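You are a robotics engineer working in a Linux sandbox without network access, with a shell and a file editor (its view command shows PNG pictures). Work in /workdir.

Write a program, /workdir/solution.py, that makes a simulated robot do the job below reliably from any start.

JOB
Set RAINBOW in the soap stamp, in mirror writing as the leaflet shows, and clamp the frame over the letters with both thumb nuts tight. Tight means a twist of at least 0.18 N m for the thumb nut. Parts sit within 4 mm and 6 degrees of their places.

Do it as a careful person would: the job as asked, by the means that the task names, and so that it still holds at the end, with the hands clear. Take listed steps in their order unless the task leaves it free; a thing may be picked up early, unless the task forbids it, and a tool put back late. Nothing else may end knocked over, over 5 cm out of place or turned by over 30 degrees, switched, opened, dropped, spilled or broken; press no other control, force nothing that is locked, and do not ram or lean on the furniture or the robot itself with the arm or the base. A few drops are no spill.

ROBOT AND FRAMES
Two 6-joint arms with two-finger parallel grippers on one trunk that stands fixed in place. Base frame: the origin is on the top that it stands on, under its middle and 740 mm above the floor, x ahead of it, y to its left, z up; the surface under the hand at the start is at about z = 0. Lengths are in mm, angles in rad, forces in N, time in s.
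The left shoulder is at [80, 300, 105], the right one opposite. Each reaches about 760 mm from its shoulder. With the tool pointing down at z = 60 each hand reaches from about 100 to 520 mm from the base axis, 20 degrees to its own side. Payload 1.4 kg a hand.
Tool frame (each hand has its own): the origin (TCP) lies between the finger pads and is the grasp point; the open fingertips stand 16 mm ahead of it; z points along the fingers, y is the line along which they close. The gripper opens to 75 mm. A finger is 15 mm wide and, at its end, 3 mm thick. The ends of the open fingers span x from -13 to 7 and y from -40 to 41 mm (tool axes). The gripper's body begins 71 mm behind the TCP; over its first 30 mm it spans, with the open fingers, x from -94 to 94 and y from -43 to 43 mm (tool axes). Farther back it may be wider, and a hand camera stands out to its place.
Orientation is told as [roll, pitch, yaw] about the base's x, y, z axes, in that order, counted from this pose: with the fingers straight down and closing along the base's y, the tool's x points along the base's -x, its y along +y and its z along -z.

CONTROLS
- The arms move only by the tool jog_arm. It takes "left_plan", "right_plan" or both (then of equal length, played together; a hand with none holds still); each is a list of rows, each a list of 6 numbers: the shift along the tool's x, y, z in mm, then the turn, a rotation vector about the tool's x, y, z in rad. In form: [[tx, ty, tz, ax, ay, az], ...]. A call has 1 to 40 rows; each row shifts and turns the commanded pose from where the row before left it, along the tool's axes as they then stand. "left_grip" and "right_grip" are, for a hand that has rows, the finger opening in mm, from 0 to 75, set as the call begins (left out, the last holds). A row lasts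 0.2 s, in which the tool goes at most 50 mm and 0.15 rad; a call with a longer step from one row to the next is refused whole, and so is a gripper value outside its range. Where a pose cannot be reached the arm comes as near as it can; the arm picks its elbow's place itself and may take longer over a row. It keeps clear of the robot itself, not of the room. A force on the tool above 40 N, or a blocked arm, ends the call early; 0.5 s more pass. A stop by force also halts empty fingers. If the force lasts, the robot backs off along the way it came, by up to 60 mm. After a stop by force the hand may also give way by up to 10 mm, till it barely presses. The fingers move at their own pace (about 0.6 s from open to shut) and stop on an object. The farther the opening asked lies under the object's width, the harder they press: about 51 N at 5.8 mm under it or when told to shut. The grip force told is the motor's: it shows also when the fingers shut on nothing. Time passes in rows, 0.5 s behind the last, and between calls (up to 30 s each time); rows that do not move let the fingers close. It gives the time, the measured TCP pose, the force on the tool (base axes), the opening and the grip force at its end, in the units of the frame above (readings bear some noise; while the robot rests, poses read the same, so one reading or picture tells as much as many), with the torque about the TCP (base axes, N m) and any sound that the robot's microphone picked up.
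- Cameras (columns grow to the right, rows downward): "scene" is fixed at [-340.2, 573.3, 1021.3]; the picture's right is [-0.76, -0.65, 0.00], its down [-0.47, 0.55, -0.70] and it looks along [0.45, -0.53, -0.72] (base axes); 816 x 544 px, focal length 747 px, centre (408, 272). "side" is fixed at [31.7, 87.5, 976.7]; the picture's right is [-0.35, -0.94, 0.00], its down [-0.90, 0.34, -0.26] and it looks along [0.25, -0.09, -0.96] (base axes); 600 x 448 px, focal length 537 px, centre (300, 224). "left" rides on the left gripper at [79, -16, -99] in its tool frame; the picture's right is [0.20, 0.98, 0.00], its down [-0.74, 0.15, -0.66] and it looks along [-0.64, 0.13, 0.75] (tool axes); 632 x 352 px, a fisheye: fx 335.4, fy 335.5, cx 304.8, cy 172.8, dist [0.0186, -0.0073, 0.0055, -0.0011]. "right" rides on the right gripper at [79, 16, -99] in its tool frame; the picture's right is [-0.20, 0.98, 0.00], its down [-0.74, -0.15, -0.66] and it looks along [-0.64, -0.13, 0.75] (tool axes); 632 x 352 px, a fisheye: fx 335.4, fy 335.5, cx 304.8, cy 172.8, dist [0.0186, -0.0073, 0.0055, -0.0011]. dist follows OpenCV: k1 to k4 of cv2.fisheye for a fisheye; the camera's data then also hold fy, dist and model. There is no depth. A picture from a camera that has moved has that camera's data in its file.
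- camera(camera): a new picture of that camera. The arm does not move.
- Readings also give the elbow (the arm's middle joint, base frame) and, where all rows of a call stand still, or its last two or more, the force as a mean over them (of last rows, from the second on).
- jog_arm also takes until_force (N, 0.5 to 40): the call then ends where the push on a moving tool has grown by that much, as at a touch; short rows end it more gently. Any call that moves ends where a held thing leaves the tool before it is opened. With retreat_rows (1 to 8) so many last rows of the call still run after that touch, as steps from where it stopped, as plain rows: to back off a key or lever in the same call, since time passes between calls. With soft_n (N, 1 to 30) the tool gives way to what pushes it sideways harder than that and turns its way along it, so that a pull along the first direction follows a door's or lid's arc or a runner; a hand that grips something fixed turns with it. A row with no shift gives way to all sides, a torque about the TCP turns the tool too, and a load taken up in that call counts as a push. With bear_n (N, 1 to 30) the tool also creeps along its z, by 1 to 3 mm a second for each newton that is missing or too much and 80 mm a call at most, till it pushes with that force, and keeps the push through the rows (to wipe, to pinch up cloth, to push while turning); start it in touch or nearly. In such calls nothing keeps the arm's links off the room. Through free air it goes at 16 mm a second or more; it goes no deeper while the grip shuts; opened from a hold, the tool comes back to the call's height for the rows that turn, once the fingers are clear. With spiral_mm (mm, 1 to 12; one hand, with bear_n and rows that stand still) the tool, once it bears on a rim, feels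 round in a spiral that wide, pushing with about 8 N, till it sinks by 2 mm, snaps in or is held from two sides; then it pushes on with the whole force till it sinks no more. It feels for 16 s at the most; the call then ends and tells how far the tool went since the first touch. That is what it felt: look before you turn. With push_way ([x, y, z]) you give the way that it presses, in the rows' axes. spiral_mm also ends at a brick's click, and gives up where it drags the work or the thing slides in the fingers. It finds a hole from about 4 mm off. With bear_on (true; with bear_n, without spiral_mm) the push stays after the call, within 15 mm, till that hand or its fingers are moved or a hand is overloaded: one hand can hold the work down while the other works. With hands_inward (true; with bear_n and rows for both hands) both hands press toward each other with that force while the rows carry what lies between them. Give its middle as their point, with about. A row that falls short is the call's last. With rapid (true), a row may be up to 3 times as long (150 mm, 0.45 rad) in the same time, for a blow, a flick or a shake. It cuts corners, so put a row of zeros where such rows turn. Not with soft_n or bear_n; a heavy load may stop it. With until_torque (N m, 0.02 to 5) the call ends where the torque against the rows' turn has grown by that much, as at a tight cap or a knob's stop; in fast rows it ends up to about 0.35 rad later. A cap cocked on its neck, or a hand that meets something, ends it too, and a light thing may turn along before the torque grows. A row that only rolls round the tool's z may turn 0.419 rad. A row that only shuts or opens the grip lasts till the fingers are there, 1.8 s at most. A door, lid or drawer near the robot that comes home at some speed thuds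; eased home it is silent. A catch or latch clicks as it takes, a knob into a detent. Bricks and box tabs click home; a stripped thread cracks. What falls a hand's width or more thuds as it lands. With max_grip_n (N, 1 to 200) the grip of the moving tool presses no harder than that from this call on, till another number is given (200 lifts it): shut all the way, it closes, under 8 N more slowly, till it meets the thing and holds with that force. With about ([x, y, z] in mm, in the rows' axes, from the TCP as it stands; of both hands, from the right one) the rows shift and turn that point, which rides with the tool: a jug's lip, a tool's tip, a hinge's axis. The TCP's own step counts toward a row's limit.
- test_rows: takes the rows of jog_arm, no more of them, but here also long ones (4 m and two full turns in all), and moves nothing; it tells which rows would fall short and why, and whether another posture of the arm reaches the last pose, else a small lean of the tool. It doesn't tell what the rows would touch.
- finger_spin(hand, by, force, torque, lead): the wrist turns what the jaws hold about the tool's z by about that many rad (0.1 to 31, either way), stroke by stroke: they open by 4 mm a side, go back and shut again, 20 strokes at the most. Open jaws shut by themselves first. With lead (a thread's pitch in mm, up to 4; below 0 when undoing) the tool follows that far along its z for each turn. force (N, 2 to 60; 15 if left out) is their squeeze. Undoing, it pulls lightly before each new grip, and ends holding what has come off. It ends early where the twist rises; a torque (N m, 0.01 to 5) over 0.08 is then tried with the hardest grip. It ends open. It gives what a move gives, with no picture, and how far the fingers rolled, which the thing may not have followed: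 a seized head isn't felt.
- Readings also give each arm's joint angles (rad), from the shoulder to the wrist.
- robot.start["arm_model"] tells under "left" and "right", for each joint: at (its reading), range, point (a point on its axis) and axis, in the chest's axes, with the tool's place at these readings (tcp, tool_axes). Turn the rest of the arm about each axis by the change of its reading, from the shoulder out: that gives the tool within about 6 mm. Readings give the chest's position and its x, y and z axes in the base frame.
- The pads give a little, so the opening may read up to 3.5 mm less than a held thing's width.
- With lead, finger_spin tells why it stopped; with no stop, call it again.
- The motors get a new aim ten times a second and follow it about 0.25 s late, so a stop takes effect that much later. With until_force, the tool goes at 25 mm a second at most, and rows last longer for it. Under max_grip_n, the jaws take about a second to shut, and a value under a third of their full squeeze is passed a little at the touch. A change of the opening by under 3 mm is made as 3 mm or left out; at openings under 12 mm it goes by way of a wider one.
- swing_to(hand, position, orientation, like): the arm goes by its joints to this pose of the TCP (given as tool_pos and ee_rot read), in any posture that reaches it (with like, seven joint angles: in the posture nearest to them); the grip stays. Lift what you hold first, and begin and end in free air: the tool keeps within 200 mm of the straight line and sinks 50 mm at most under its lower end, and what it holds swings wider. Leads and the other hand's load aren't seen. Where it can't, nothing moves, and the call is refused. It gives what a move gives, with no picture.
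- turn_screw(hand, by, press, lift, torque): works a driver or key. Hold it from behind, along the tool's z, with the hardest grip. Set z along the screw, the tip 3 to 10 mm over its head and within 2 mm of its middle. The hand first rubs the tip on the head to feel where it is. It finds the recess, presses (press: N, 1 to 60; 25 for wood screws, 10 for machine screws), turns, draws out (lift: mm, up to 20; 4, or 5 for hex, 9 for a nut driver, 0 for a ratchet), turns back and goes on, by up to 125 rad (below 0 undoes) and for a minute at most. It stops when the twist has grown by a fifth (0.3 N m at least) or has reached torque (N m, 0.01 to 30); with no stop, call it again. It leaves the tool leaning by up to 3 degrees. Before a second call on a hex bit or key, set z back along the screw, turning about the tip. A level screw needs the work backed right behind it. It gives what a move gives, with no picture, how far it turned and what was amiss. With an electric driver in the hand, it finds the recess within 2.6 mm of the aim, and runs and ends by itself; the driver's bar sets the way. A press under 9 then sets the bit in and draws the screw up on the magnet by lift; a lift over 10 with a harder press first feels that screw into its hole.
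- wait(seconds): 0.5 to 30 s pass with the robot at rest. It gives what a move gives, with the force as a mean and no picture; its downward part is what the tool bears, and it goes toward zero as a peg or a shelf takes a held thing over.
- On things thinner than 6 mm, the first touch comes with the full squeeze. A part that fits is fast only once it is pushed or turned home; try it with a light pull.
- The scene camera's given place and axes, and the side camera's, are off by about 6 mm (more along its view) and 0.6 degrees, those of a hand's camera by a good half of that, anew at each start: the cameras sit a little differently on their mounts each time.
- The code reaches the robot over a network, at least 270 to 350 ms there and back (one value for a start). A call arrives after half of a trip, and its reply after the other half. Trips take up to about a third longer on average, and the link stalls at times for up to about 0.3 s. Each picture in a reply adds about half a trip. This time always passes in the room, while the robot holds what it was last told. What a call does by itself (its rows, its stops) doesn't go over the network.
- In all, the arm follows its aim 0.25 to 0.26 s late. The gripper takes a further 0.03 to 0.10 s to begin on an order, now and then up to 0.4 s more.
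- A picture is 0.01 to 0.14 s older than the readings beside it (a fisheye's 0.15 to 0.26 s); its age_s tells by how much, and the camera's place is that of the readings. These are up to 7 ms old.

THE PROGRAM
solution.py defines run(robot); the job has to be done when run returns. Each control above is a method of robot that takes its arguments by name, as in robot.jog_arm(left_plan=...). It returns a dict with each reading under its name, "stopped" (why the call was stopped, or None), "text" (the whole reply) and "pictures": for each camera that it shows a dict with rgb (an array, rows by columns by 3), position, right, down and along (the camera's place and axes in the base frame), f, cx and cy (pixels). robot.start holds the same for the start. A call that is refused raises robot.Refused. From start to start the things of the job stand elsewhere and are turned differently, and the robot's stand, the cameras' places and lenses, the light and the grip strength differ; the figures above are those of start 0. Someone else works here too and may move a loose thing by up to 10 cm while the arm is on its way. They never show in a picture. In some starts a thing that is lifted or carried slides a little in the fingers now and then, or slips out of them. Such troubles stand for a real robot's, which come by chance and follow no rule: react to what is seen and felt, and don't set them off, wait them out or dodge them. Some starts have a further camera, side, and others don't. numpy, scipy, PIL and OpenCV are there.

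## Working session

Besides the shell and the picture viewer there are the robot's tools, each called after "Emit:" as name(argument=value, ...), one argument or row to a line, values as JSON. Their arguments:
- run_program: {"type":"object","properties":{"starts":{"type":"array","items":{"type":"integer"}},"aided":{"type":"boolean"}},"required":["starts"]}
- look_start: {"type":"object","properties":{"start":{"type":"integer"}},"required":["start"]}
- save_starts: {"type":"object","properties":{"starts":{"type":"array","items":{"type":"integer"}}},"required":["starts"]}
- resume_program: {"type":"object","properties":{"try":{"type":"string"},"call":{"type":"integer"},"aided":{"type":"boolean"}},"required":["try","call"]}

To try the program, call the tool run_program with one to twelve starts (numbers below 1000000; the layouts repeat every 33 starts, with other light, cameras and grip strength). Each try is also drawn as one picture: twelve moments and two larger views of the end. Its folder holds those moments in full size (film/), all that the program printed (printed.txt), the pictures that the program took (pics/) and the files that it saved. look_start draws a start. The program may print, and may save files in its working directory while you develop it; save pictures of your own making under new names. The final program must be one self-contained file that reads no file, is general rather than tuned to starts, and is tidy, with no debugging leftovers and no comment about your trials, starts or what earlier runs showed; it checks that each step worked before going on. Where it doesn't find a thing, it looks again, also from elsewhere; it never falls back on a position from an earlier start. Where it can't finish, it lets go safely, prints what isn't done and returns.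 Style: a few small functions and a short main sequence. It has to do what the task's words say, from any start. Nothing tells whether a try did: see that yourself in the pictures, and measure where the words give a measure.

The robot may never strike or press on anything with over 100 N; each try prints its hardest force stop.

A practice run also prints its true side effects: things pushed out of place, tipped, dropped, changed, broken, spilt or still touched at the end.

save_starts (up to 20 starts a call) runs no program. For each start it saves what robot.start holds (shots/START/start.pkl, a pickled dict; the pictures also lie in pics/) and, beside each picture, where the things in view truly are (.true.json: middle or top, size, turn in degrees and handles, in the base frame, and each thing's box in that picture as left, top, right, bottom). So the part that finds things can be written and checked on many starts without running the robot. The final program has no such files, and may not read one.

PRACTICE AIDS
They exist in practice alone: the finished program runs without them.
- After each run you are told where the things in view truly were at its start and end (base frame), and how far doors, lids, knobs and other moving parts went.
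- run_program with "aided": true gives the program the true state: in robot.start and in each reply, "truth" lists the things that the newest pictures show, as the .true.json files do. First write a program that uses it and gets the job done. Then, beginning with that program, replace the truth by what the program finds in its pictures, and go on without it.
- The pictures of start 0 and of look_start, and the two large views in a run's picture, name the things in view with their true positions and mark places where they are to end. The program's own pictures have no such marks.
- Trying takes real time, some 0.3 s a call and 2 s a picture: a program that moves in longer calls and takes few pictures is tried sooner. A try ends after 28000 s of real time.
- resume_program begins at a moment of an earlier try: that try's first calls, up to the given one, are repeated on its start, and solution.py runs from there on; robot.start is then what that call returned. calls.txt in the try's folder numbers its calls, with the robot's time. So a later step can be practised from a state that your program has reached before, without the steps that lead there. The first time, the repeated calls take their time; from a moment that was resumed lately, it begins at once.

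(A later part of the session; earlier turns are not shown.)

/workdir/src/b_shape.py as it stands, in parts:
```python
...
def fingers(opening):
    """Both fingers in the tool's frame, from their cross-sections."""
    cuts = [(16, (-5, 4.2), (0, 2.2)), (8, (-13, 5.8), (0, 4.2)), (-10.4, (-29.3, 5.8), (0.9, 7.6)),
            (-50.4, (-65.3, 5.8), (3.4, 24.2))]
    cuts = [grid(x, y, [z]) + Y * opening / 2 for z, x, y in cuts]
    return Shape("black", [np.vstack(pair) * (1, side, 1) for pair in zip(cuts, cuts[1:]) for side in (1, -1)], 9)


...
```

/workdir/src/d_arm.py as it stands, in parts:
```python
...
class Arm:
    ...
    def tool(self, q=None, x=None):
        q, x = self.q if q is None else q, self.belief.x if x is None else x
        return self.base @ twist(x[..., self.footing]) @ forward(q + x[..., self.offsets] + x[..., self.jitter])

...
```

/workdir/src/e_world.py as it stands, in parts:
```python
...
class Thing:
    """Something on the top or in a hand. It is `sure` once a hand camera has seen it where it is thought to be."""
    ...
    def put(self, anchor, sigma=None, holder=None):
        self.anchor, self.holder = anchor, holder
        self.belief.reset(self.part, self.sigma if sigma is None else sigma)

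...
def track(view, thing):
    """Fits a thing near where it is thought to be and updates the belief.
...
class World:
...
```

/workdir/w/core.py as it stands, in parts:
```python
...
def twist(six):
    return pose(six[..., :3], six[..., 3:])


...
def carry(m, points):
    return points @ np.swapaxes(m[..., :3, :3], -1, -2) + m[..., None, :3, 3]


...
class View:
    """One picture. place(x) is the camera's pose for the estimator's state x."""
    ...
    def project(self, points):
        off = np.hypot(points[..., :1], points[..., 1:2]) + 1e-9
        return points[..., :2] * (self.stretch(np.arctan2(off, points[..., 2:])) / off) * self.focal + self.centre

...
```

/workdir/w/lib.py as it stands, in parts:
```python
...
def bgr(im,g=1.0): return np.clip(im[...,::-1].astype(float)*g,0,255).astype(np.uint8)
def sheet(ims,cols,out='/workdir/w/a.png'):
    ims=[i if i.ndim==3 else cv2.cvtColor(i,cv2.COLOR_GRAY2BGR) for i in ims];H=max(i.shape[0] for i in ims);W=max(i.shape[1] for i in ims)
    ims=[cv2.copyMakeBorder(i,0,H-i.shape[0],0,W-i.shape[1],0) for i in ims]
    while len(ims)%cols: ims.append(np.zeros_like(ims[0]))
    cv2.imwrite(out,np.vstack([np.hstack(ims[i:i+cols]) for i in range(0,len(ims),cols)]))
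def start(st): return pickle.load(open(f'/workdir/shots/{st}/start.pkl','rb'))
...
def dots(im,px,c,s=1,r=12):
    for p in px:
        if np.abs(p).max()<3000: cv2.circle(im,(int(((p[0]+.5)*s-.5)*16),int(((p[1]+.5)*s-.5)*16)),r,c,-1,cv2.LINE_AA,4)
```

```bash
cd /workdir; cat src/e_world.py src/f_plan.py src/y_main.py src/z_debug.py
```

```text
# ---------------------------------------------------------------- things and looking

STROKES = dict(    # the letters that have a right way up, as their faces show them from above
    R=[(0.5, -0.65), (0.5, 0.65), (-0.2, 0.65), (-0.5, 0.35), (-0.2, 0), (0.5, 0), (0, 0), (-0.55, -0.65)],
    A=[(-0.65, -0.65), (0, 0.65), (0.65, -0.65), (0.45, -0.25), (-0.45, -0.25)],
    B=[(0.5, 0), (-0.2, 0), (-0.5, 0.35), (-0.2, 0.65), (0.5, 0.65), (0.5, -0.65), (-0.2, -0.65), (-0.55, -0.35), (-0.2, 0)],
    W=[(-0.75, 0.6), (-0.38, -0.6), (0, 0.5), (0.38, -0.6), (0.75, 0.6)])
LOOSE, FLAT = np.array([4, 4, 2.5, 0.1, 0.1, 0.1]), np.array([4, 4, 0.3, 0.003, 0.003, 0.05])
IN_HAND = np.array([2, 0.3, 2, 0.015, 0.08, 0.015])
HALF_TURN = turn(Z, np.pi)


class Thing:
    """Something on the top or in a hand. It is `sure` once a hand camera has seen it where it is thought to be."""

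    def __init__(self, name, shape, belief, sigma=LOOSE):
        self.name, self.shape, self.belief, self.sigma = name, shape, belief, sigma
        self.part = belief.add(sigma)
        self.anchor, self.holder, self.sure, self.upright, self.leads = None, None, False, 0, []

    def put(self, anchor, sigma=None, holder=None):
        self.anchor, self.holder = anchor, holder
        self.belief.reset(self.part, self.sigma if sigma is None else sigma)

    def forget(self):
        self.anchor, self.holder, self.sure, self.upright = None, None, False, 0

    def local(self, x=None):
        return nudge(self.anchor, (self.belief.x if x is None else x)[..., self.part], self.shape)

    def pose(self, x=None):
        return self.holder.tool(x=x) @ self.local(x) if self.holder else self.local(x)

    def middle(self):
        return carry(self.pose(), self.shape.middle[None])[0]


def track(view, thing):
    """Fits a thing near where it is thought to be and updates the belief.
    Tells whether it is there, or None if too little of it is in sight."""
    belief, shape = thing.belief, thing.shape
    relative = lambda x: inv(view.place(x)) @ thing.pose(x)
    x = belief.x
    place, rate = belief.linearise(relative, x)
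    view.focus(thing)
    if match(view, shape, place[None])[1] < 0.15:
        return None
    root = np.linalg.cholesky(rate @ belief.cov @ rate.T + np.eye(6) * 1e-9)
    guesses = place @ twist(RANDOM.normal(size=(400, 6)) @ root.T * np.linspace(0, 1.6, 400)[:, None])
    found, _ = climb(view, shape, guesses, lambda m, six: m @ twist(six @ root.T * 0.6))
    coarse = np.diag(np.repeat([1, shape.radius ** 2 / 9], 3))
    for reach in (0, 0, 4, 3, 2, 2):
        if reach:
            points, tangents = visible_edges(view, shape, place, lambda p: carry(thing.pose(x), p)[:, 2])
            if len(points) < 20:
                return None
            firmness, pull, support = edge_terms(view, shape, place, points, tangents, reach)
        else:
            firmness, pull = coarse, coarse @ untwist(inv(place) @ found)
        x, cov, surprise = belief.weigh(x, rate, firmness, pull)
        place, rate = belief.linearise(relative, x)
    (fit,), (share,) = match(view, shape, place[None])
    note("track", view, thing, place, points, fit=fit, share=share, support=support, surprise=surprise)
    if fit < 0.45 or support < 0.35 or surprise > 30:
        return False if share > 0.5 else None
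    belief.x, belief.cov = x, cov
    return True


def read_letter(view, block):
    """Gathers evidence on which way up a block's letter stands, and turns its pose round if need be."""
    place = inv(view.place(block.belief.x)) @ block.pose()
    face = grid(np.linspace(-0.8, 0.8, 13), np.linspace(-0.85, 0.85, 17))
    points = carry(place, np.c_[face * (LETTERS[block.name][1] / 2, 10), np.full(len(face), TALL)])
    if unit(points.mean(0)) @ place[:3, 2] > -0.3 or view.pixels(points)[2].mean() < 0.95:
        return
    strokes = np.array(STROKES[block.name])
    ink = np.linspace(strokes[:-1], strokes[1:], 12).reshape(-1, 2)
    drawn = np.exp(-norm((face[:, None] - ink) * (1, 1.4), axis=-1).min(1) ** 2 / 0.05)
    dark = -view.sample(view.project(points)).sum(1)
    block.upright += np.corrcoef(dark, drawn)[0, 1] - np.corrcoef(dark, drawn[::-1])[0, 1]
    note("letter", view, block, dark.reshape(13, 17), drawn.reshape(13, 17), upright=block.upright)
    if block.upright < 0:
        block.anchor, block.upright = block.anchor @ HALF_TURN, -block.upright


class World:
    def __init__(self, robot):
        self.robot, self.belief = robot, Belief()
        self.arms = [Arm(robot, side, self.belief) for side in ("right", "left")]
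        self.cameras = {name: self.belief.add([5, 5, 9, 0.008, 0.008, 0.008])
                        for name in ("scene", "side") if name in robot.start["pictures"]}
        make = lambda name, shape, sigma=LOOSE: Thing(name, shape, self.belief, sigma)
        self.stamp, self.rack = make("stamp", STAMP, FLAT), make("rack", RACK, FLAT)
        self.frame = make("frame", FRAME, LOOSE * (1, 1, 0.4, 0.1, 0.1, 0.5))
        self.blocks = [make(letter, block_shape(*LETTERS[letter])) for letter in LETTERS]
        self.nuts = [make(f"nut {i}", NUT, LOOSE * (1, 1, 0.4, 0.2, 0.2, 0)) for i in (1, 2)]
        self.parts = [self.stamp, self.rack, self.frame, *self.blocks, *self.nuts]
        self.clutter = [make("leaflet", LEAFLET), make("leaflet", LEAFLET)] + [
            make("arch", arch_shape(*arch)) for arch in (("red", 92), ("green", 50), ("yellow", 64), ("orange", 78))]
        self.own = [(TRUNK, pose(-30 * X))] + [(FOOT, pose(arm.base[:3, 3] * (1, 1, 0))) for arm in self.arms]
        spots = grid(np.arange(-60, 560, 4), np.arange(-640, 640, 4), [0])
        self.spots = spots[norm(abs(spots) - (60, 300, 0), axis=1).clip(norm(spots, axis=1) - 120) < 540]

    def standing(self):
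        return [thing for thing in self.parts + self.clutter if thing.anchor is not None and not thing.holder]

    def draw(self, view, things):
        to_camera = inv(view.place(self.belief.x))
        for thing in things:
            view.layers.pop(thing, None)
            if thing.anchor is not None:
                view.draw(thing, thing.shape, to_camera @ thing.pose(), 1 if thing.sure else 5)

    def leads(self, views, thing):
        """Where the thing may rest, as (pose, worth), the best first."""
        found, spots = [], grid(np.arange(430, 720, 8), np.arange(-800, 500, 8), [0]) if thing.shape is LEAFLET else self.spots
        for view in views:
            view.focus(thing)
            found += search(view, view.place(self.belief.x), thing.shape, spots)
        rated = [(place, worth - 0.15 * (place[2, 2] < 0.9)) for place, worth in found]
        return sorted([lead for lead in rated if lead[1] > 0.3], key=lambda lead: -lead[1])

    def survey(self):
        """With the arms folded, looks through the fixed cameras for all that is not sure."""
        views = []
        for name, part in self.cameras.items():
            picture = self.robot.camera(camera=name)["pictures"][name]
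            views.append(View(picture, lambda x, at=camera_pose(picture), part=part: at @ twist(x[..., part])))
            for i, (shape, place) in enumerate(self.own):
                views[-1].draw(i, shape, inv(camera_pose(picture)) @ place, 3)
        missing = [thing for thing in self.clutter + self.parts if not thing.sure]
        for thing in missing:
            thing.forget()
        for view in views:
            self.draw(view, self.parts)
            for thing in (self.stamp, self.rack):
                if thing.sure:
                    track(view, thing)
        for thing in missing:
            thing.leads = self.leads(views, thing)
            if thing.leads:
                thing.put(thing.leads.pop(0)[0], thing.sigma * (3, 3, 1, 1, 1, 2))
            for view in views:
                self.draw(view, [thing])
        note("survey", views, self)

    def look(self, arm, *wanted):
        """Takes a picture with a hand camera and updates all that it shows; tells whether the wanted things were seen."""
        view, seen = arm.view(), set()
        to_camera = inv(view.place(self.belief.x))
        for shape in (fingers(round(arm.opening)), PALM):
            view.draw(shape, shape, to_camera @ arm.tool(), 1.2)
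        self.draw(view, self.parts + self.clutter)
        for thing in sorted(self.parts, key=lambda thing: (not thing.sure, thing.shape.radius < 60, thing not in wanted)):
            near = thing.anchor is not None and (norm(carry(to_camera, thing.middle()[None])) < 300 or thing in wanted)
            there = track(view, thing) if near else None
            if not there and not thing.holder and (thing in wanted or thing.anchor is None):
                there = self.seek(view, thing)
            if there is not None:
                thing.sure = there
                self.draw(view, [thing])
            if there:
                seen.add(thing)
                if thing.name in STROKES:
                    read_letter(view, thing)
        note("look", view, self, arm, wanted, seen)
        return seen >= set(wanted)

    def seek(self, view, thing):
        """Searches a whole hand picture for a thing."""
        before = thing.anchor is not None and thing.local()
        for place, worth in self.leads([view], thing)[:2]:
            if worth > 0.4 and norm((place - view.place(self.belief.x))[:3, 3]) < 380:
                thing.put(place, thing.sigma * (1, 1, 1.5, 1.5, 1.5, 1))
                if track(view, thing):
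                    thing.upright = 0
                    return True
                thing.put(None if before is False else before)
        return None


# ---------------------------------------------------------------- moving clear of things

HOME = np.array([0, -0.1, 1.7, 1.3, 0, 0])
FOLDED = np.array([-0.5, -0.8, 2.6, 0.2, 0, 0])


def gaps(world, points, skip=()):
    """How far each set of points (the last axis but one) stays from everything that stands on the top."""
    out = np.full(points.shape[:-2], 40.0)
    for shape, place in world.own + [(thing.shape, thing.pose()) for thing in world.standing() if thing not in skip]:
        local = carry(inv(place), points)
        near = (abs(local - shape.middle) < np.ptp(shape.corners, axis=0) / 2 + 40).all(-1)
        gap = np.full(near.shape, 40.0)
        gap[near] = np.min([depth(solid, local[near]) for solid in shape.solids], 0)
        out = np.minimum(out, gap.min(-1))
    return out


def clearance(world, arm, q, opening, load=None, skip=()):
    """The least room around the hand, and the points `load` that it carries, at each set of joint angles."""
    points = hand_points(2 * round(opening / 2))
    placed = carry(arm.tool(q), points if load is None else np.vstack([points, load]))
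    return np.minimum(gaps(world, placed, skip), placed[..., :len(points), 2][..., points[:, 2] < 0].min(-1))


def load_points(arm):
    return carry(arm.held.local(), arm.held.shape.outline[:, 0]) if arm.held else None


def rise(arm, q, height):
    """The joint path straight up until the tool is at least this high."""
    place = arm.tool(q)
    climb = max(height - place[2, 3], 0)
    return arm.raised(place, np.linspace(0, climb, 1 + int(np.ceil(climb / 10))))


def route(world, arm, goal, opening):
    """The clearest of a few joint paths to the goal: up, across (if need be drawn in) and down."""
    options = []
    for drawn_in in (False, True):
        for height in (0, 80, 110, 140):
            up, down = rise(arm, arm.q, height), rise(arm, goal, height)[::-1]
            stops = [up[-1]] + [(up[-1] + down[0]) / 2 * (0.8, 0, 0, 0, 0, 1) + HOME] * drawn_in + [down[0]]
            across = np.vstack([np.linspace(a, b, 2 + int(abs(b - a).sum() / 0.14))[1:] for a, b in zip(stops, stops[1:])])
            path = np.vstack([up, across, down])
            room = clearance(world, arm, path, opening, load_points(arm))
            low = carry(arm.tool(across), hand_points(0) if not arm.held else load_points(arm))[..., 2].min()
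            worth = min(room[len(up):len(up) + len(across)].min(), low - 20, room.min() + 15, 15)
            options.append((worth - 100 * (arm.leeway(path[1:]).min() < -0.02), -len(path), len(options), path[1:]))
            if options[-1][0] >= 15:
                return options[-1][-1]
    return max(options)[-1]


def travel(world, arm, goal, opening=None):
    """Takes an arm to the goal's joint angles; the other arm is folded away first."""
    for other in world.arms:
        if other is not arm and abs(other.q - folded(other)).max() > 0.1 and abs(goal - folded(arm)).max() > 0:
            travel(world, other, folded(other))
    if arm.adrift:
        arm.follow(rise(arm, arm.q, 95))
        arm.realign()
    path = route(world, arm, goal, max(arm.opening, opening or 0))
    arm.follow(path, grip=opening, rest=3)


def folded(arm):
    return FOLDED * (arm.sign, 1, 1, 1, 1, 1)


def viewpoints(world, thing, arms):
    """Ways (arm, joint angles) to look at a thing from over it, the most convenient first."""
    yaw, height = grid(np.arange(0, 360, 20) * DEG, (85, 115)).T
    options = []
    for arm in arms:
        q = arm.raised(pose(thing.middle() * (1, 1, 0), np.outer(yaw, Z)) @ DOWN, height)
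        worth = np.minimum(clearance(world, arm, q, 60), 25) - 3 * abs(q[:, 5]) - abs(q - arm.q).max(1) + height / 30
        worth += 20 * (arm.tool(q)[:, 2, 2] ** 2 - 1) - norm(thing.middle() - arm.base[:3, 3]) / 60
        options += [(w, arm, angles) for w, angles, ok in zip(worth, q, arm.leeway(q) > 0) if ok and w > -15]
    return [option[1:] for option in sorted(options, key=lambda option: -option[0])]


def inspect(world, thing, arms, tries=2):
    """Looks at a thing from over where it is thought to be, from another side if that fails."""
    used = []
    for arm, q in viewpoints(world, thing, arms):
        if len(used) < tries and all(arm is not other or abs(q[5] - roll) > 0.9 for other, roll in used):
            used.append((arm, q[5]))
            travel(world, arm, q, 60)
            if world.look(arm, thing):
                return True
    return False


def find(world, thing):
    """Makes sure where a thing is: tries the fixed cameras' leads, then sweeps the top with the hand cameras."""
    for _ in range(2):
        for _ in range(4):
            if thing.sure or thing.anchor is not None and inspect(world, thing, world.arms):
                return
            thing.forget()
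            if thing.leads:
                thing.put(thing.leads.pop(0)[0], thing.sigma * (3, 3, 1, 1, 1, 2))
        fold(world)
        world.survey()
    for arm in world.arms:
        for swing, roll in grid(np.arange(-0.6, 1.5, 0.4), (-1.3, 0, 1.3)):
            q = HOME + (swing * arm.sign, 0, 0, 0, 0, roll)
            if not thing.sure and clearance(world, arm, q, 60) > 20:
                travel(world, arm, q, 60)
                world.look(arm, thing)
    if not thing.sure:
        raise Trouble(f"{thing.name} is nowhere to be seen")


def fold(world):
    for arm in world.arms:
        if abs(arm.q - folded(arm)).max() > 0.1:
            travel(world, arm, folded(arm))


def calibrate(world, arm):
    """Learns where the camera sits from the fingers, and the arm's errors from several views of the stamp."""
    jaws = Thing("fingers", fingers(75), world.belief)
    jaws.put(np.eye(4), np.full(6, 0.1) * (1, 1, 1, 0.005, 0.005, 0.005), arm)
    looks = 0
    for end, yaw, pitch, height in ((0, 0, -15, 130), (0, -70, 0, 110), (-50, 70, 0, 110), (50, 35, -25, 90),
                                    (0, -35, 15, 80), (30, 90, 15, 90), (-30, -90, -15, 90)):
        spot = carry(world.stamp.pose(), np.array([(end, 0, 0)]))[0]
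        way = spot - arm.base[:3, 3]
        spot -= unit(way * (1, 1, 0)) * max(norm(way[:2]) - 370, 0)
        place = pose(spot, Z * (np.arctan2(way[1], way[0]) + yaw * DEG)) @ turn(Y, pitch * DEG) @ DOWN
        q = arm.raised(place, height)
        if arm.leeway(q) > 0 and clearance(world, arm, q, 75) > 25:
            travel(world, arm, q, 75)
            if not jaws.sure:
                jaws.sure = track(arm.view(), jaws)
            looks += world.look(arm, world.stamp)
    if looks < 2 or not jaws.sure:
        raise Trouble(f"the {arm.side} camera does not show the stamp")


def run(robot):
    world = World(robot)
    fold(world)
    world.survey()
    for arm in world.arms:
        calibrate(world, arm)
    fold(world)
    world.survey()
    for thing in world.parts:
        find(world, thing)
    for thing in world.blocks + world.nuts + [world.frame]:
        inspect(world, thing, world.arms)
    for thing in world.parts:
        print(show(thing))
    for arm in world.arms:
        x = world.belief.x
        print(np.degrees(x[arm.offsets]), x[arm.footing], x[arm.lens])
    fold(world)


# ---------------------------------------------------------------- debug
import os, pickle, time
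DBG = dict(n=0, marks=[], out='.', txt=[])
np.set_printoptions(linewidth=200, suppress=True, precision=2)
def _dots(im, px, c, s, r=14):
    for p in px:
        if np.abs(p).max() < 3000: cv2.circle(im, (int(((p[0]+.5)*s-.5)*16), int(((p[1]+.5)*s-.5)*16)), r, c, -1, cv2.LINE_AA, 4)
def _img(view, s):
    im = view.rgb[..., ::-1]; im = 255 * (im / 255) ** .7
    return cv2.resize(im.astype(np.uint8), None, fx=s, fy=s, interpolation=cv2.INTER_CUBIC)
def _save(im, tag):
    os.makedirs(DBG['out'] + '/dbg', exist_ok=True); cv2.imwrite(f"{DBG['out']}/dbg/{DBG['n']:03d}_{tag}.jpg", im); DBG['n'] += 1
def show(t):
    M = t.pose(); return f"{t.name}:{t.middle().round(1)} yaw {np.degrees(np.arctan2(M[1,0],M[0,0])):.1f} tilt {np.degrees(np.arccos(M[2,2].clip(-1,1))):.1f}"
def note(kind, *a, **k):
    if kind == 'track':
        view, thing, place, points = a; ok = not (k['fit'] < .45 or k['support'] < .35 or k['surprise'] > 30)
        DBG['marks'].append((view, view.project(carry(place, points)), ok))
        DBG['txt'].append(f"{thing.name}{'' if ok else '!!'} {k['fit']:.2f}/{k['share']:.2f}/{k['support']:.2f}/{k['surprise']:.0f}")
    elif kind == 'letter':
        DBG['txt'].append(f"[{k['upright']:+.2f}]"); DBG.setdefault('letters', []).append((a[1].name, a[2], a[3], k['upright']))
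    elif kind == 'look':
        view, world, arm, wanted, seen = a; im = _img(view, 2)
        for v, px, ok in DBG['marks']:
            if v is view: _dots(im, px, (0, 255, 0) if ok else (0, 0, 255), 2)
        print(f"#{DBG['n']} c{DBG.get('calls')} look {arm.side[0]} {arm.tool()[:3,3].round()} {[t.name for t in wanted]}:", ' '.join(DBG['txt']))
        _save(im, arm.side); DBG['marks'] = []; DBG['txt'] = []
    elif kind == 'survey':
        views, world = a; print(f"#{DBG['n']} survey", ' '.join(DBG['txt'])); DBG['txt'] = []; DBG['marks'] = []
        print('   ', ' | '.join(f"{t.name}{t.middle()[:2].round().astype(int).tolist()}" if t.anchor is not None else t.name + '?' for t in world.parts + world.clutter))
        for view in views:
            im = _img(view, 1.5)
            for t in world.standing(): _dots(im, view.project(carry(inv(view.place(world.belief.x)) @ t.pose(), t.shape.outline[:, 0])), (0, 255, 0) if t.sure else (255, 0, 255), 1.5, 10 if t.shape.radius < 60 else 20)
            _save(im, 'survey')
    else: print(kind, *a, *(f'{n}={v}' for n, v in k.items()))
class Tap:
    def __init__(s, robot): s.r = robot; s.start = robot.start; s.Refused = robot.Refused; s.log = [('start', {}, s.slim(robot.start))]; DBG['calls'] = 0
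    def slim(s, r):
        r = dict(r)
        if r.get('pictures'): r['pictures'] = {c: dict(p, rgb=cv2.imencode('.png', p['rgb'])[1]) for c, p in r['pictures'].items()}
        return r
    def __getattr__(s, name):
        def call(**k):
            try: r = getattr(s.r, name)(**k)
            except s.Refused as e: print('REFUSED', name, e); s.log.append((name, k, str(e))); raise
            s.log.append((name, k, s.slim(r))); DBG['calls'] += 1
            if r.get('stopped') or 'short' in r['text'] or name == 'finger_spin' or 'sound' in r['text'] or 'heard' in r['text'].lower(): print(f"   c{DBG['calls']} {name}:", r.get('stopped'), '|', r['text'][:400].replace('\n', ' '))
            return r
        return call
_run = run
def run(robot):
    tap = Tap(robot); t = time.process_time()
    try: _run(tap)
    finally:
        pickle.dump(tap.log, open('log.pkl', 'wb')); pickle.dump(DBG.get('letters'), open('letters.pkl', 'wb')); print('cpu', round(time.process_time() - t))
```

```bash
cd /workdir; cat runs/009_start10/printed.txt | cut -c1-400; ls runs/009_start10 runs/009_start10/dbg; cat w/fake.py w/lib.py w/truth.py w/acq.py w/build.sh
```

```text
#0 survey 
    stamp[225, -30] | rack[325, -34] | frame[299, -206] | R[364, 91] | A[520, -384] | I? | N[231, -337] | B? | O[412, 125] | W[247, 134] | nut 1[154, 261] | nut 2[389, 15] | leaflet[564, -5] | leaflet[552, 13] | arch[315, -334] | arch[213, -370] | arch? | arch?
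#2 c14 look r [229. -34. 128.] ['stamp']: fingers!! 0.78/0.94/0.23/9 stamp 0.95/0.62/0.75/7 rack!! 0.55/0.99/0.95/37 frame 0.99/0.21/0.81/29 I 0.60/1.00/0.61/3
#3 c17 look r [222. -23. 112.] ['stamp']: fingers!! 0.81/0.93/0.21/8 stamp!! 0.84/0.96/0.14/11 stamp 0.87/0.92/0.68/5 rack!! 0.59/0.77/0.32/4 B 0.91/0.90/0.95/15 [-0.20] W 0.95/1.00/1.00/6 [-0.51]
#4 c20 look r [221.  27. 114.] ['stamp']: fingers!! 0.67/0.91/0.28/14 stamp!! 0.91/0.49/0.83/46 stamp 0.88/0.53/0.59/5 W 0.85/0.60/0.90/12 rack 0.51/0.23/0.76/2 R 0.81/1.00/0.94/10 [+0.59]
#5 c23 look r [218.  30.  89.] ['stamp']: fingers!! 0.84/0.87/0.07/17 stamp 0.90/0.43/0.53/27 rack 0.57/0.44/1.00/23 R 0.84/1.00/0.85/19 [+1.24] W 0.86/1.00/0.89/7 [+0.75] nut 2 0.77/1.00/1.00/8
#6 c26 look r [220. -20.  81.] ['stamp']: fingers!! 0.68/0.94/0.12/41 stamp!! 0.87/0.87/0.21/18 stamp 0.89/0.89/0.70/2 rack!! 0.38/0.70/0.82/8 frame!! 0.88/1.00/0.59/42 I!! 0.33/0.75/0.24/24 W 0.73/0.45/0.63/14
#7 c29 look r [213. -57.  88.] ['stamp']: fingers!! 0.65/0.94/0.15/17 stamp!! 0.84/0.74/0.15/20 stamp 0.85/0.75/0.78/3 B 0.68/0.41/1.00/3 nut 2 0.83/1.00/0.93/22 rack 0.61/0.60/0.97/7
#8 c32 look r [219.  -4.  91.] ['stamp']: fingers!! 0.52/0.97/0.27/21 stamp 0.68/0.88/0.35/21 rack!! 0.51/0.98/0.32/37 R!! 0.63/1.00/0.30/5 B 0.90/1.00/0.95/16 [+0.31]
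cpu 27
Traceback (most recent call last):
  File "solution.py", line 970, in run
    try: _run(tap)
         ~~~~^^^^^
  File "solution.py", line 903, in run
    calibrate(world, arm)
    ~~~~~~~~~^^^^^^^^^^^^
  File "solution.py", line 895, in calibrate
    raise Trouble(f"the {arm.side} camera does not show the stamp")
<run_path>.Trouble: the right camera does not show the stamp
runs/009_start10:
calls.txt
dbg
film
film.png
letters.pkl
log.pkl
pics
printed.txt
solution.py

runs/009_start10/dbg:
000_survey.jpg
001_survey.jpg
002_right.jpg
003_right.jpg
004_right.jpg
005_right.jpg
006_right.jpg
007_right.jpg
008_right.jpg
# replay: python fake.py runs/NNN_startS   (feeds recorded replies to the current code)
import sys,pickle,os,cv2,numpy as np
sys.path.insert(0,'/workdir')
class Refused(Exception): pass
def fat(r):
    r=dict(r)
    if r.get('pictures'): r['pictures']={c:dict(p,rgb=cv2.imdecode(p['rgb'],1)) for c,p in r['pictures'].items()}
    return r
class Replay:
    Refused=Refused
    def __init__(s,d): s.log=pickle.load(open(d+'/log.pkl','rb'));s.start=fat(s.log[0][2]);s.i=0
    def __getattr__(s,name):
        def call(**k):
            s.i+=1
            if s.i>=len(s.log) or s.log[s.i][0]!=name: print('replay ends at',s.i,name);raise SystemExit
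            if isinstance(s.log[s.i][2],str): raise Refused(s.log[s.i][2])
            return fat(s.log[s.i][2])
        return call
if __name__=='__main__':
    import solution
    d=os.path.abspath(sys.argv[1]);os.makedirs('/tmp/rp',exist_ok=True);os.chdir('/tmp/rp');os.system('rm -rf dbg')
    solution.run(Replay(d))
import pickle,sys,os,glob,time
SRC=''.join(open(f).read() for f in sorted(glob.glob('/workdir/src/[a-y]_*.py')))
open('/workdir/w/core.py','w').write(SRC)
from core import *
from truth import truth
np.set_printoptions(linewidth=200,suppress=True,precision=2)
def bgr(im,g=1.0): return np.clip(im[...,::-1].astype(float)*g,0,255).astype(np.uint8)
def sheet(ims,cols,out='/workdir/w/a.png'):
    ims=[i if i.ndim==3 else cv2.cvtColor(i,cv2.COLOR_GRAY2BGR) for i in ims];H=max(i.shape[0] for i in ims);W=max(i.shape[1] for i in ims)
    ims=[cv2.copyMakeBorder(i,0,H-i.shape[0],0,W-i.shape[1],0) for i in ims]
    while len(ims)%cols: ims.append(np.zeros_like(ims[0]))
    cv2.imwrite(out,np.vstack([np.hstack(ims[i:i+cols]) for i in range(0,len(ims),cols)]))
def start(st): return pickle.load(open(f'/workdir/shots/{st}/start.pkl','rb'))
PAL=np.array([(0,0,255),(0,140,255),(0,230,230),(0,200,0),(200,200,0),(255,50,0),(200,0,160),(120,200,255),(30,50,70),(0,0,0),(255,255,255),(110,90,90),(150,110,170),(-255,-100,-255)])
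def classes(v): return np.clip(np.einsum('kij,kc->ijc',v.maps,PAL),0,255).astype(np.uint8)
def dots(im,px,c,s=1,r=12):
    for p in px:
        if np.abs(p).max()<3000: cv2.circle(im,(int(((p[0]+.5)*s-.5)*16),int(((p[1]+.5)*s-.5)*16)),r,c,-1,cv2.LINE_AA,4)
import json,glob,numpy as np
def truth(st):
    out={}
    for f in sorted(glob.glob(f'/workdir/shots/{st}/pics/*.true.json')):
        for t in json.load(open(f))['things']:
            n=t['name']
            if n=='thumb nut': n+=' %d'%t['centre'][1]
            out.setdefault(n,t)
    if 'soap stamp body' not in out and 'letter rack' in out: out['soap stamp body']=dict(name='soap stamp body',centre=list(np.array(out['letter rack']['centre'])-[98,0,-14]),yaw=-90,size=[210,44,40])
    if 'soap stamp body' not in out:
        c=np.array(out['green soap arch']['centre'])+[4,318,3]
        out['soap stamp body']=dict(name='soap stamp body',centre=list(c),yaw=-90,size=[210,44,40]);out['letter rack']=dict(name='letter rack',centre=list(c+[98,0,-14]),yaw=-90,size=[216,44,12])
    return out
from lib import *
SH={c+' letter':block_shape(c,w) for c,w in LETTERS.values()}
SH.update({'thumb nut':NUT,'clamp frame':FRAME,'soap stamp':STAMP,'letter rack':RACK,'red soap':arch_shape('red',92),'green soap':arch_shape('green',50),'leaflet':LEAFLET})
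def one(st):
  S=start(st);tr=truth(st);out=[]
  for cam in ('scene','side'):
    p=S['pictures'][cam];v=View(p,None);C=camera_pose(p);o=[];t0=time.time()
    spots=grid(np.arange(-40,520,4),np.arange(-560,560,4),[0]);
    for n,sh in list(SH.items())[::-1]:
        if n=='leaflet':
            f=search(v,C,sh,grid(np.arange(300,700,10),np.arange(-800,700,10),[0]))
            k=[]
            for M,w in f:
                if all(norm(M[:3,3]-x[:3,3])>350 for x in k) and w>.3: k.append(M);spots=spots[~blocked(sh.solids[0],carry(inv(M),spots+Z*15),(inv(M)@C)[:3,3],0)]
        else: f=search(v,C,sh,spots)
        T=[t for m,t in tr.items() if n in m]
        r=[]
        for M,w in f:
            c=carry(M,sh.middle[None])[0];d=[norm(c[:2]-t['centre'][:2]) for t in T] or [999];t=T[np.argmin(d)] if T else dict(yaw=0)
            r.append((w,min(d),(np.degrees(np.arctan2(M[1,0],M[0,0]))-t['yaw']+90)%180-90,M[2,2],c))
        out.append((st,cam,n,r))
    print(st,cam,round(time.time()-t0,1),flush=True,file=sys.stderr) if st<1 else 0
  return out
if __name__=='__main__':
    from multiprocessing import Pool
    R=sum(Pool(2).map(one,range(int(sys.argv[1]))),[]);pickle.dump(R,open('acq.pkl','wb'))
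    for n in SH:
      for cam in ('scene','side'):
        lim=60 if n=='leaflet' else 30
        g=np.array([max([x[0] for x in r if x[1]<lim]+[0]) for st,c,m,r in R if c==cam and m==n]);b=np.array([max([x[0] for x in r if x[1]>lim*2.5]+[0]) for st,c,m,r in R if c==cam and m==n])
        print(f'{n:14s}{cam:6s} true',np.percentile(g,[0,10,50,90]),'false',np.percentile(b,[50,90,100]),'wrong',np.where(b>=g)[0])
cd /workdir; cat src/[a-z]_*.py > solution.py; python -c "import solution"
```

View /workdir/start0/pics/000_scene.png

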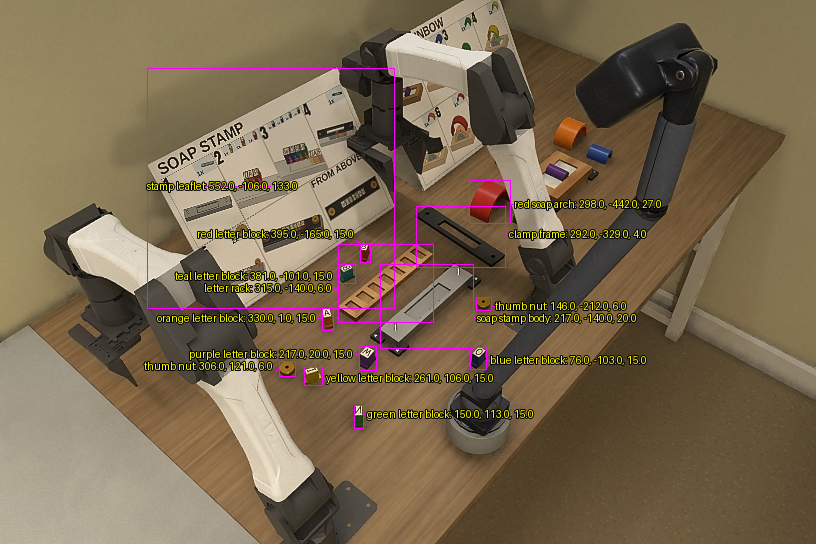

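```bash
cd /workdir; cat w/mont.py w/crop.py; cat w/fing.py; python - <<'E'
import cv2,numpy as np
d='runs/009_start10/dbg/'
a=[cv2.imread(d+f) for f in ('000_survey.jpg','001_survey.jpg')]
print([x.shape for x in a])
E
```

```text
import sys,cv2,numpy as np,os
# mont.py out cols scale files...
out,cols,s=sys.argv[1],int(sys.argv[2]),float(sys.argv[3])
ims=[]
for f in sys.argv[4:]:
    im=cv2.imread(f); im=cv2.resize(im,None,fx=s,fy=s,interpolation=cv2.INTER_CUBIC if s>=1 else cv2.INTER_AREA)
    cv2.putText(im,os.path.basename(f)[:-4],(4,14),0,0.5,(0,255,255),1); ims.append(im)
H=max(i.shape[0] for i in ims);W=max(i.shape[1] for i in ims)
ims=[cv2.copyMakeBorder(i,0,H-i.shape[0],0,W-i.shape[1],0) for i in ims]
while len(ims)%cols: ims.append(np.zeros_like(ims[0]))
cv2.imwrite(out,np.vstack([np.hstack(ims[i:i+cols]) for i in range(0,len(ims),cols)]))
import sys,cv2
# crop.py in out x0 y0 x1 y1 scale
im=cv2.imread(sys.argv[1]); x0,y0,x1,y1=map(int,sys.argv[3:7]); s=float(sys.argv[7])
cv2.imwrite(sys.argv[2],cv2.resize(im[y0:y1,x0:x1],None,fx=s,fy=s,interpolation=cv2.INTER_CUBIC))
from lib import *
import core,kin,vis0
from scipy.optimize import least_squares
# views: (set id, View, opening, hand)
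V=[];n=0
for st in (3,10,14,18):
  L=pickle.load(open(f'../runs/006_start{st}/log.pkl','rb'));seen={}
  for r in L:
    if 'right_tool_pos' in r: last=r
    if r.get('pictures') and r['tag']=='finger' and last[r['hand']+'_opening']>5:
        h=r['hand'];V.append(((st,h),View(r['pictures'][h],None),last[h+'_opening'],h))
for st in range(40):
    S=start(st)
    for h in ('left','right'): V.append(((100+st,h),View(S['pictures'][h],None),S[h+'_opening'],h))
for v in V: v[1].maps=v[1].maps[[COLOURS.index('black')]*len(COLOURS)][:1]
sets=sorted({v[0] for v in V});W={s:np.zeros(6) for s in sets}
ZS=[16,10,-8,-44]
g=np.array([[16,-8,4,0,1.5],[8,-13,5.7,0,3.5],[-11.5,-29,6.3,0.4,7.2],[-53,-62,7.5,2.2,23.3]],float)
def curves(g,side):
    # outer front edge, inner back edge, inner front edge, tip
    P=[];u=(np.arange(8)+.5)/8
    def c(i,xi,yi): return np.array([g[i,xi],side*g[i,yi],g[i,0]])
    for xi,yi in ((2,4),(1,3),(2,3)):
        for i in range(3):
            a,b=c(i,xi,yi),c(i+1,xi,yi);P+=[(a+(b-a)*t,unit(b-a)) for t in u[::(3 if i==0 else 1)]]
    a,b=c(0,1,3),c(0,1,4);P+=[(a+(b-a)*t,unit(b-a)) for t in (.3,.5,.7)]
    return np.array(P)
def proj(v,w,g):
    o=[];t=[]
    for side in (1,-1):
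        P=curves(g,side);D=inv(vis0.mount(v[3])@twist(w))@pose(Y*side*v[2]/2)
        a=v[1].project(carry(D,P[:,0]));o.append(a);t.append(v[1].project(carry(D,P[:,0]+.1*P[:,1]))-a)
    return np.vstack(o),unit(np.vstack(t))[:,::-1]*(-1,1)
if __name__=='__main__':
  # coarse: shift search on the black map
  for s in sets:
    v=[v for v in V if v[0]==s and v[2]>70][-1];m=cv2.GaussianBlur(v[1].maps[0],(0,0),1.5)
    def sc(w):
        a,nn=proj(v,w,g);k=len(a)//2;sg=np.r_[np.ones(19),-np.ones(19),np.zeros(19),np.zeros(3)];sg=np.r_[sg,-sg]
        f=lambda p:m[p[:,1].astype(int).clip(0,351),p[:,0].astype(int).clip(0,631)]
        return (sg*(f(a+3*nn)-f(a-3*nn))).sum()
    best=np.zeros(6);sgn=1
    for i in range(7):
        C=best+RANDOM.normal(size=(40 if i else 150,6))*[3,3,3,0,0,0]*.6**i;C[0]=best;best=C[np.argmax([abs(sc(w)) for w in C])]
    W[s]=best
  for it,reach in enumerate((5,4,3,3,2,2,1.5)):
    n=len(sets)*6+g.size;H=np.zeros((n,n));b=np.zeros(n);rs=[]
    for v in V:
        k=sets.index(v[0]);w=W[v[0]];a,nn=proj(v,w,g);off,stg=edge_offsets(v[1],a,nn,reach)
        J=[((proj(v,w+e*1e-3,g)[0]-a)*nn).sum(1)*1e3 for e in np.eye(6)]+[((proj(v,w,g+e.reshape(g.shape)*1e-3)[0]-a)*nn).sum(1)*1e3 for e in np.eye(g.size)]
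        J=np.array(J);wt=(stg/2-.5).clip(0,1)/(1+(3*off/reach)**2)*2*(3 if v[0][0]<100 else 1)
        idx=np.r_[k*6:k*6+6,n-g.size:n];H[np.ix_(idx,idx)]+=J*wt@J.T;b[idx]+=J@(wt*off);rs+=list(off[stg>2])
    pr=np.r_[np.tile([1/9]*3+[1/.006**2]*3,len(sets)),np.full(g.size,.05)];x=np.r_[np.ravel([W[s] for s in sets]),0*g.ravel()]
    pr[n-g.size+3]=pr[n-g.size+8]=pr[n-g.size]=pr[n-g.size+5]=1e5
    d=np.linalg.solve(H+np.diag(pr),b-pr*x)
    for k,s in enumerate(sets): W[s]=W[s]+d[k*6:k*6+6]
    g=g+d[-g.size:].reshape(g.shape);print(reach,np.median(np.abs(rs)),g.round(1).tolist())
  A=np.array([W[s] for s in sets]);print(A.mean(0),A.std(0),np.degrees(A.std(0)[3:]));print([(s,W[s][:3].round(1).tolist()) for s in sets[:8]])
  ims=[]
  for v in V[9:11]+V[36:38]:
    im=cv2.resize(bgr(v[1].rgb,1.6),None,fx=3,fy=3);dots(im,proj(v,W[v[0]],g)[0],(0,0,255),3,24);ims.append(im[270:850,450:1500])
  sheet(ims,2)
[(816, 1224, 3), (672, 900, 3)]
```

View /workdir/runs/009_start10/dbg/000_survey.jpg

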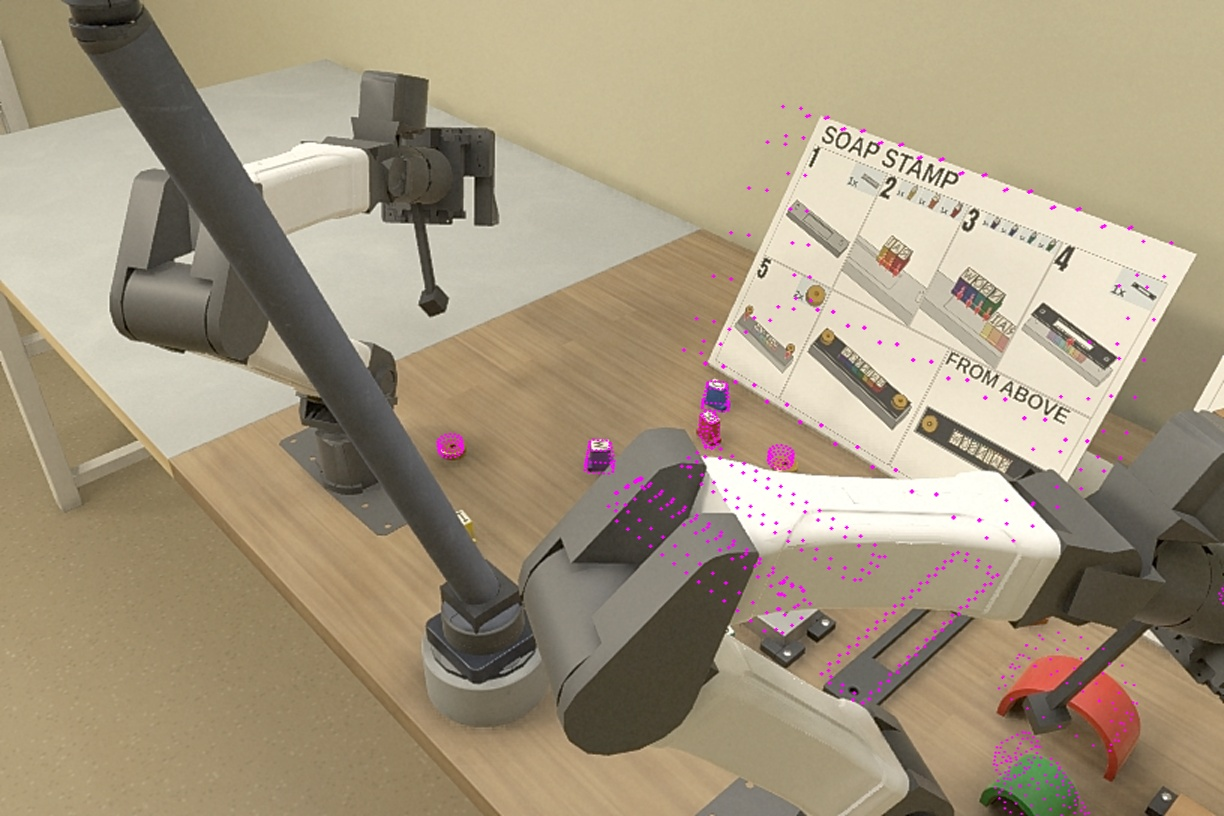

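View /workdir/runs/009_start10/dbg/003_right.jpg

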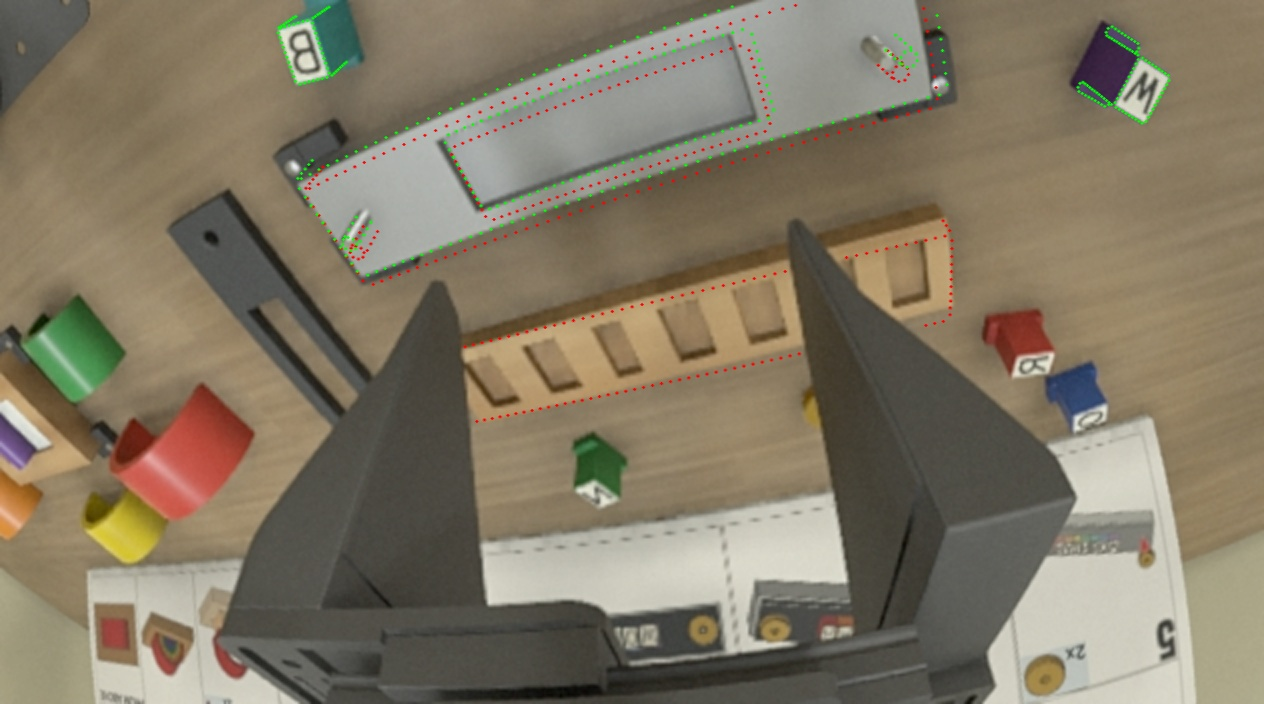

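```bash
cd /workdir/w; cat > t1.py <<'E'
from lib import *
import core
class R:
    def __init__(s,S): s.start=S
marks=[]
def note(kind,*a,**k):
    if kind=='track': marks.append((a,k))
core.note=note
ims=[]
for st in (0,1,2,3):
    S=start(st);w=World(R(S))
    for arm in w.arms:
        jaws = Thing("fingers", fingers(75), w.belief)
        jaws.put(np.eye(4), np.full(6, 0.1) * (1, 1, 1, 0.005, 0.005, 0.005), arm)
        q=arm.q;v=View(S['pictures'][arm.side],lambda x: arm.tool(q, x) @ arm.mount @ twist(x[..., arm.lens]))
        ok=track(v,jaws);(view,thing,place,points),k=marks[-1];print(st,arm.side,ok,{a:round(float(b),2) for a,b in k.items()},w.belief.x[arm.lens])
        im=cv2.resize(bgr(v.rgb,1.5),None,fx=2,fy=2);dots(im,v.project(carry(place,points)),(0,0,255),2,20);ims.append(im[150:700,150:1150])
sheet(ims[:4],2)
E
OMP_NUM_THREADS=1 python t1.py
```

```text
0 right False {'fit': 0.74, 'share': 0.93, 'support': 0.26, 'surprise': 16.3} [0. 0. 0. 0. 0. 0.]
0 left False {'fit': 0.62, 'share': 0.94, 'support': 0.34, 'surprise': 13.77} [0. 0. 0. 0. 0. 0.]
1 right False {'fit': 0.68, 'share': 0.87, 'support': 0.31, 'surprise': 12.91} [0. 0. 0. 0. 0. 0.]
1 left False {'fit': 0.7, 'share': 0.94, 'support': 0.33, 'surprise': 7.11} [0. 0. 0. 0. 0. 0.]
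2 right False {'fit': 0.76, 'share': 0.94, 'support': 0.25, 'surprise': 15.23} [0. 0. 0. 0. 0. 0.]
2 left False {'fit': 0.62, 'share': 0.94, 'support': 0.23, 'surprise': 11.52} [0. 0. 0. 0. 0. 0.]
3 right False {'fit': 0.81, 'share': 0.85, 'support': 0.16, 'surprise': 22.83} [0. 0. 0. 0. 0. 0.]
3 left False {'fit': 0.75, 'share': 0.94, 'support': 0.21, 'surprise': 9.54} [0. 0. 0. 0. 0. 0.]
```

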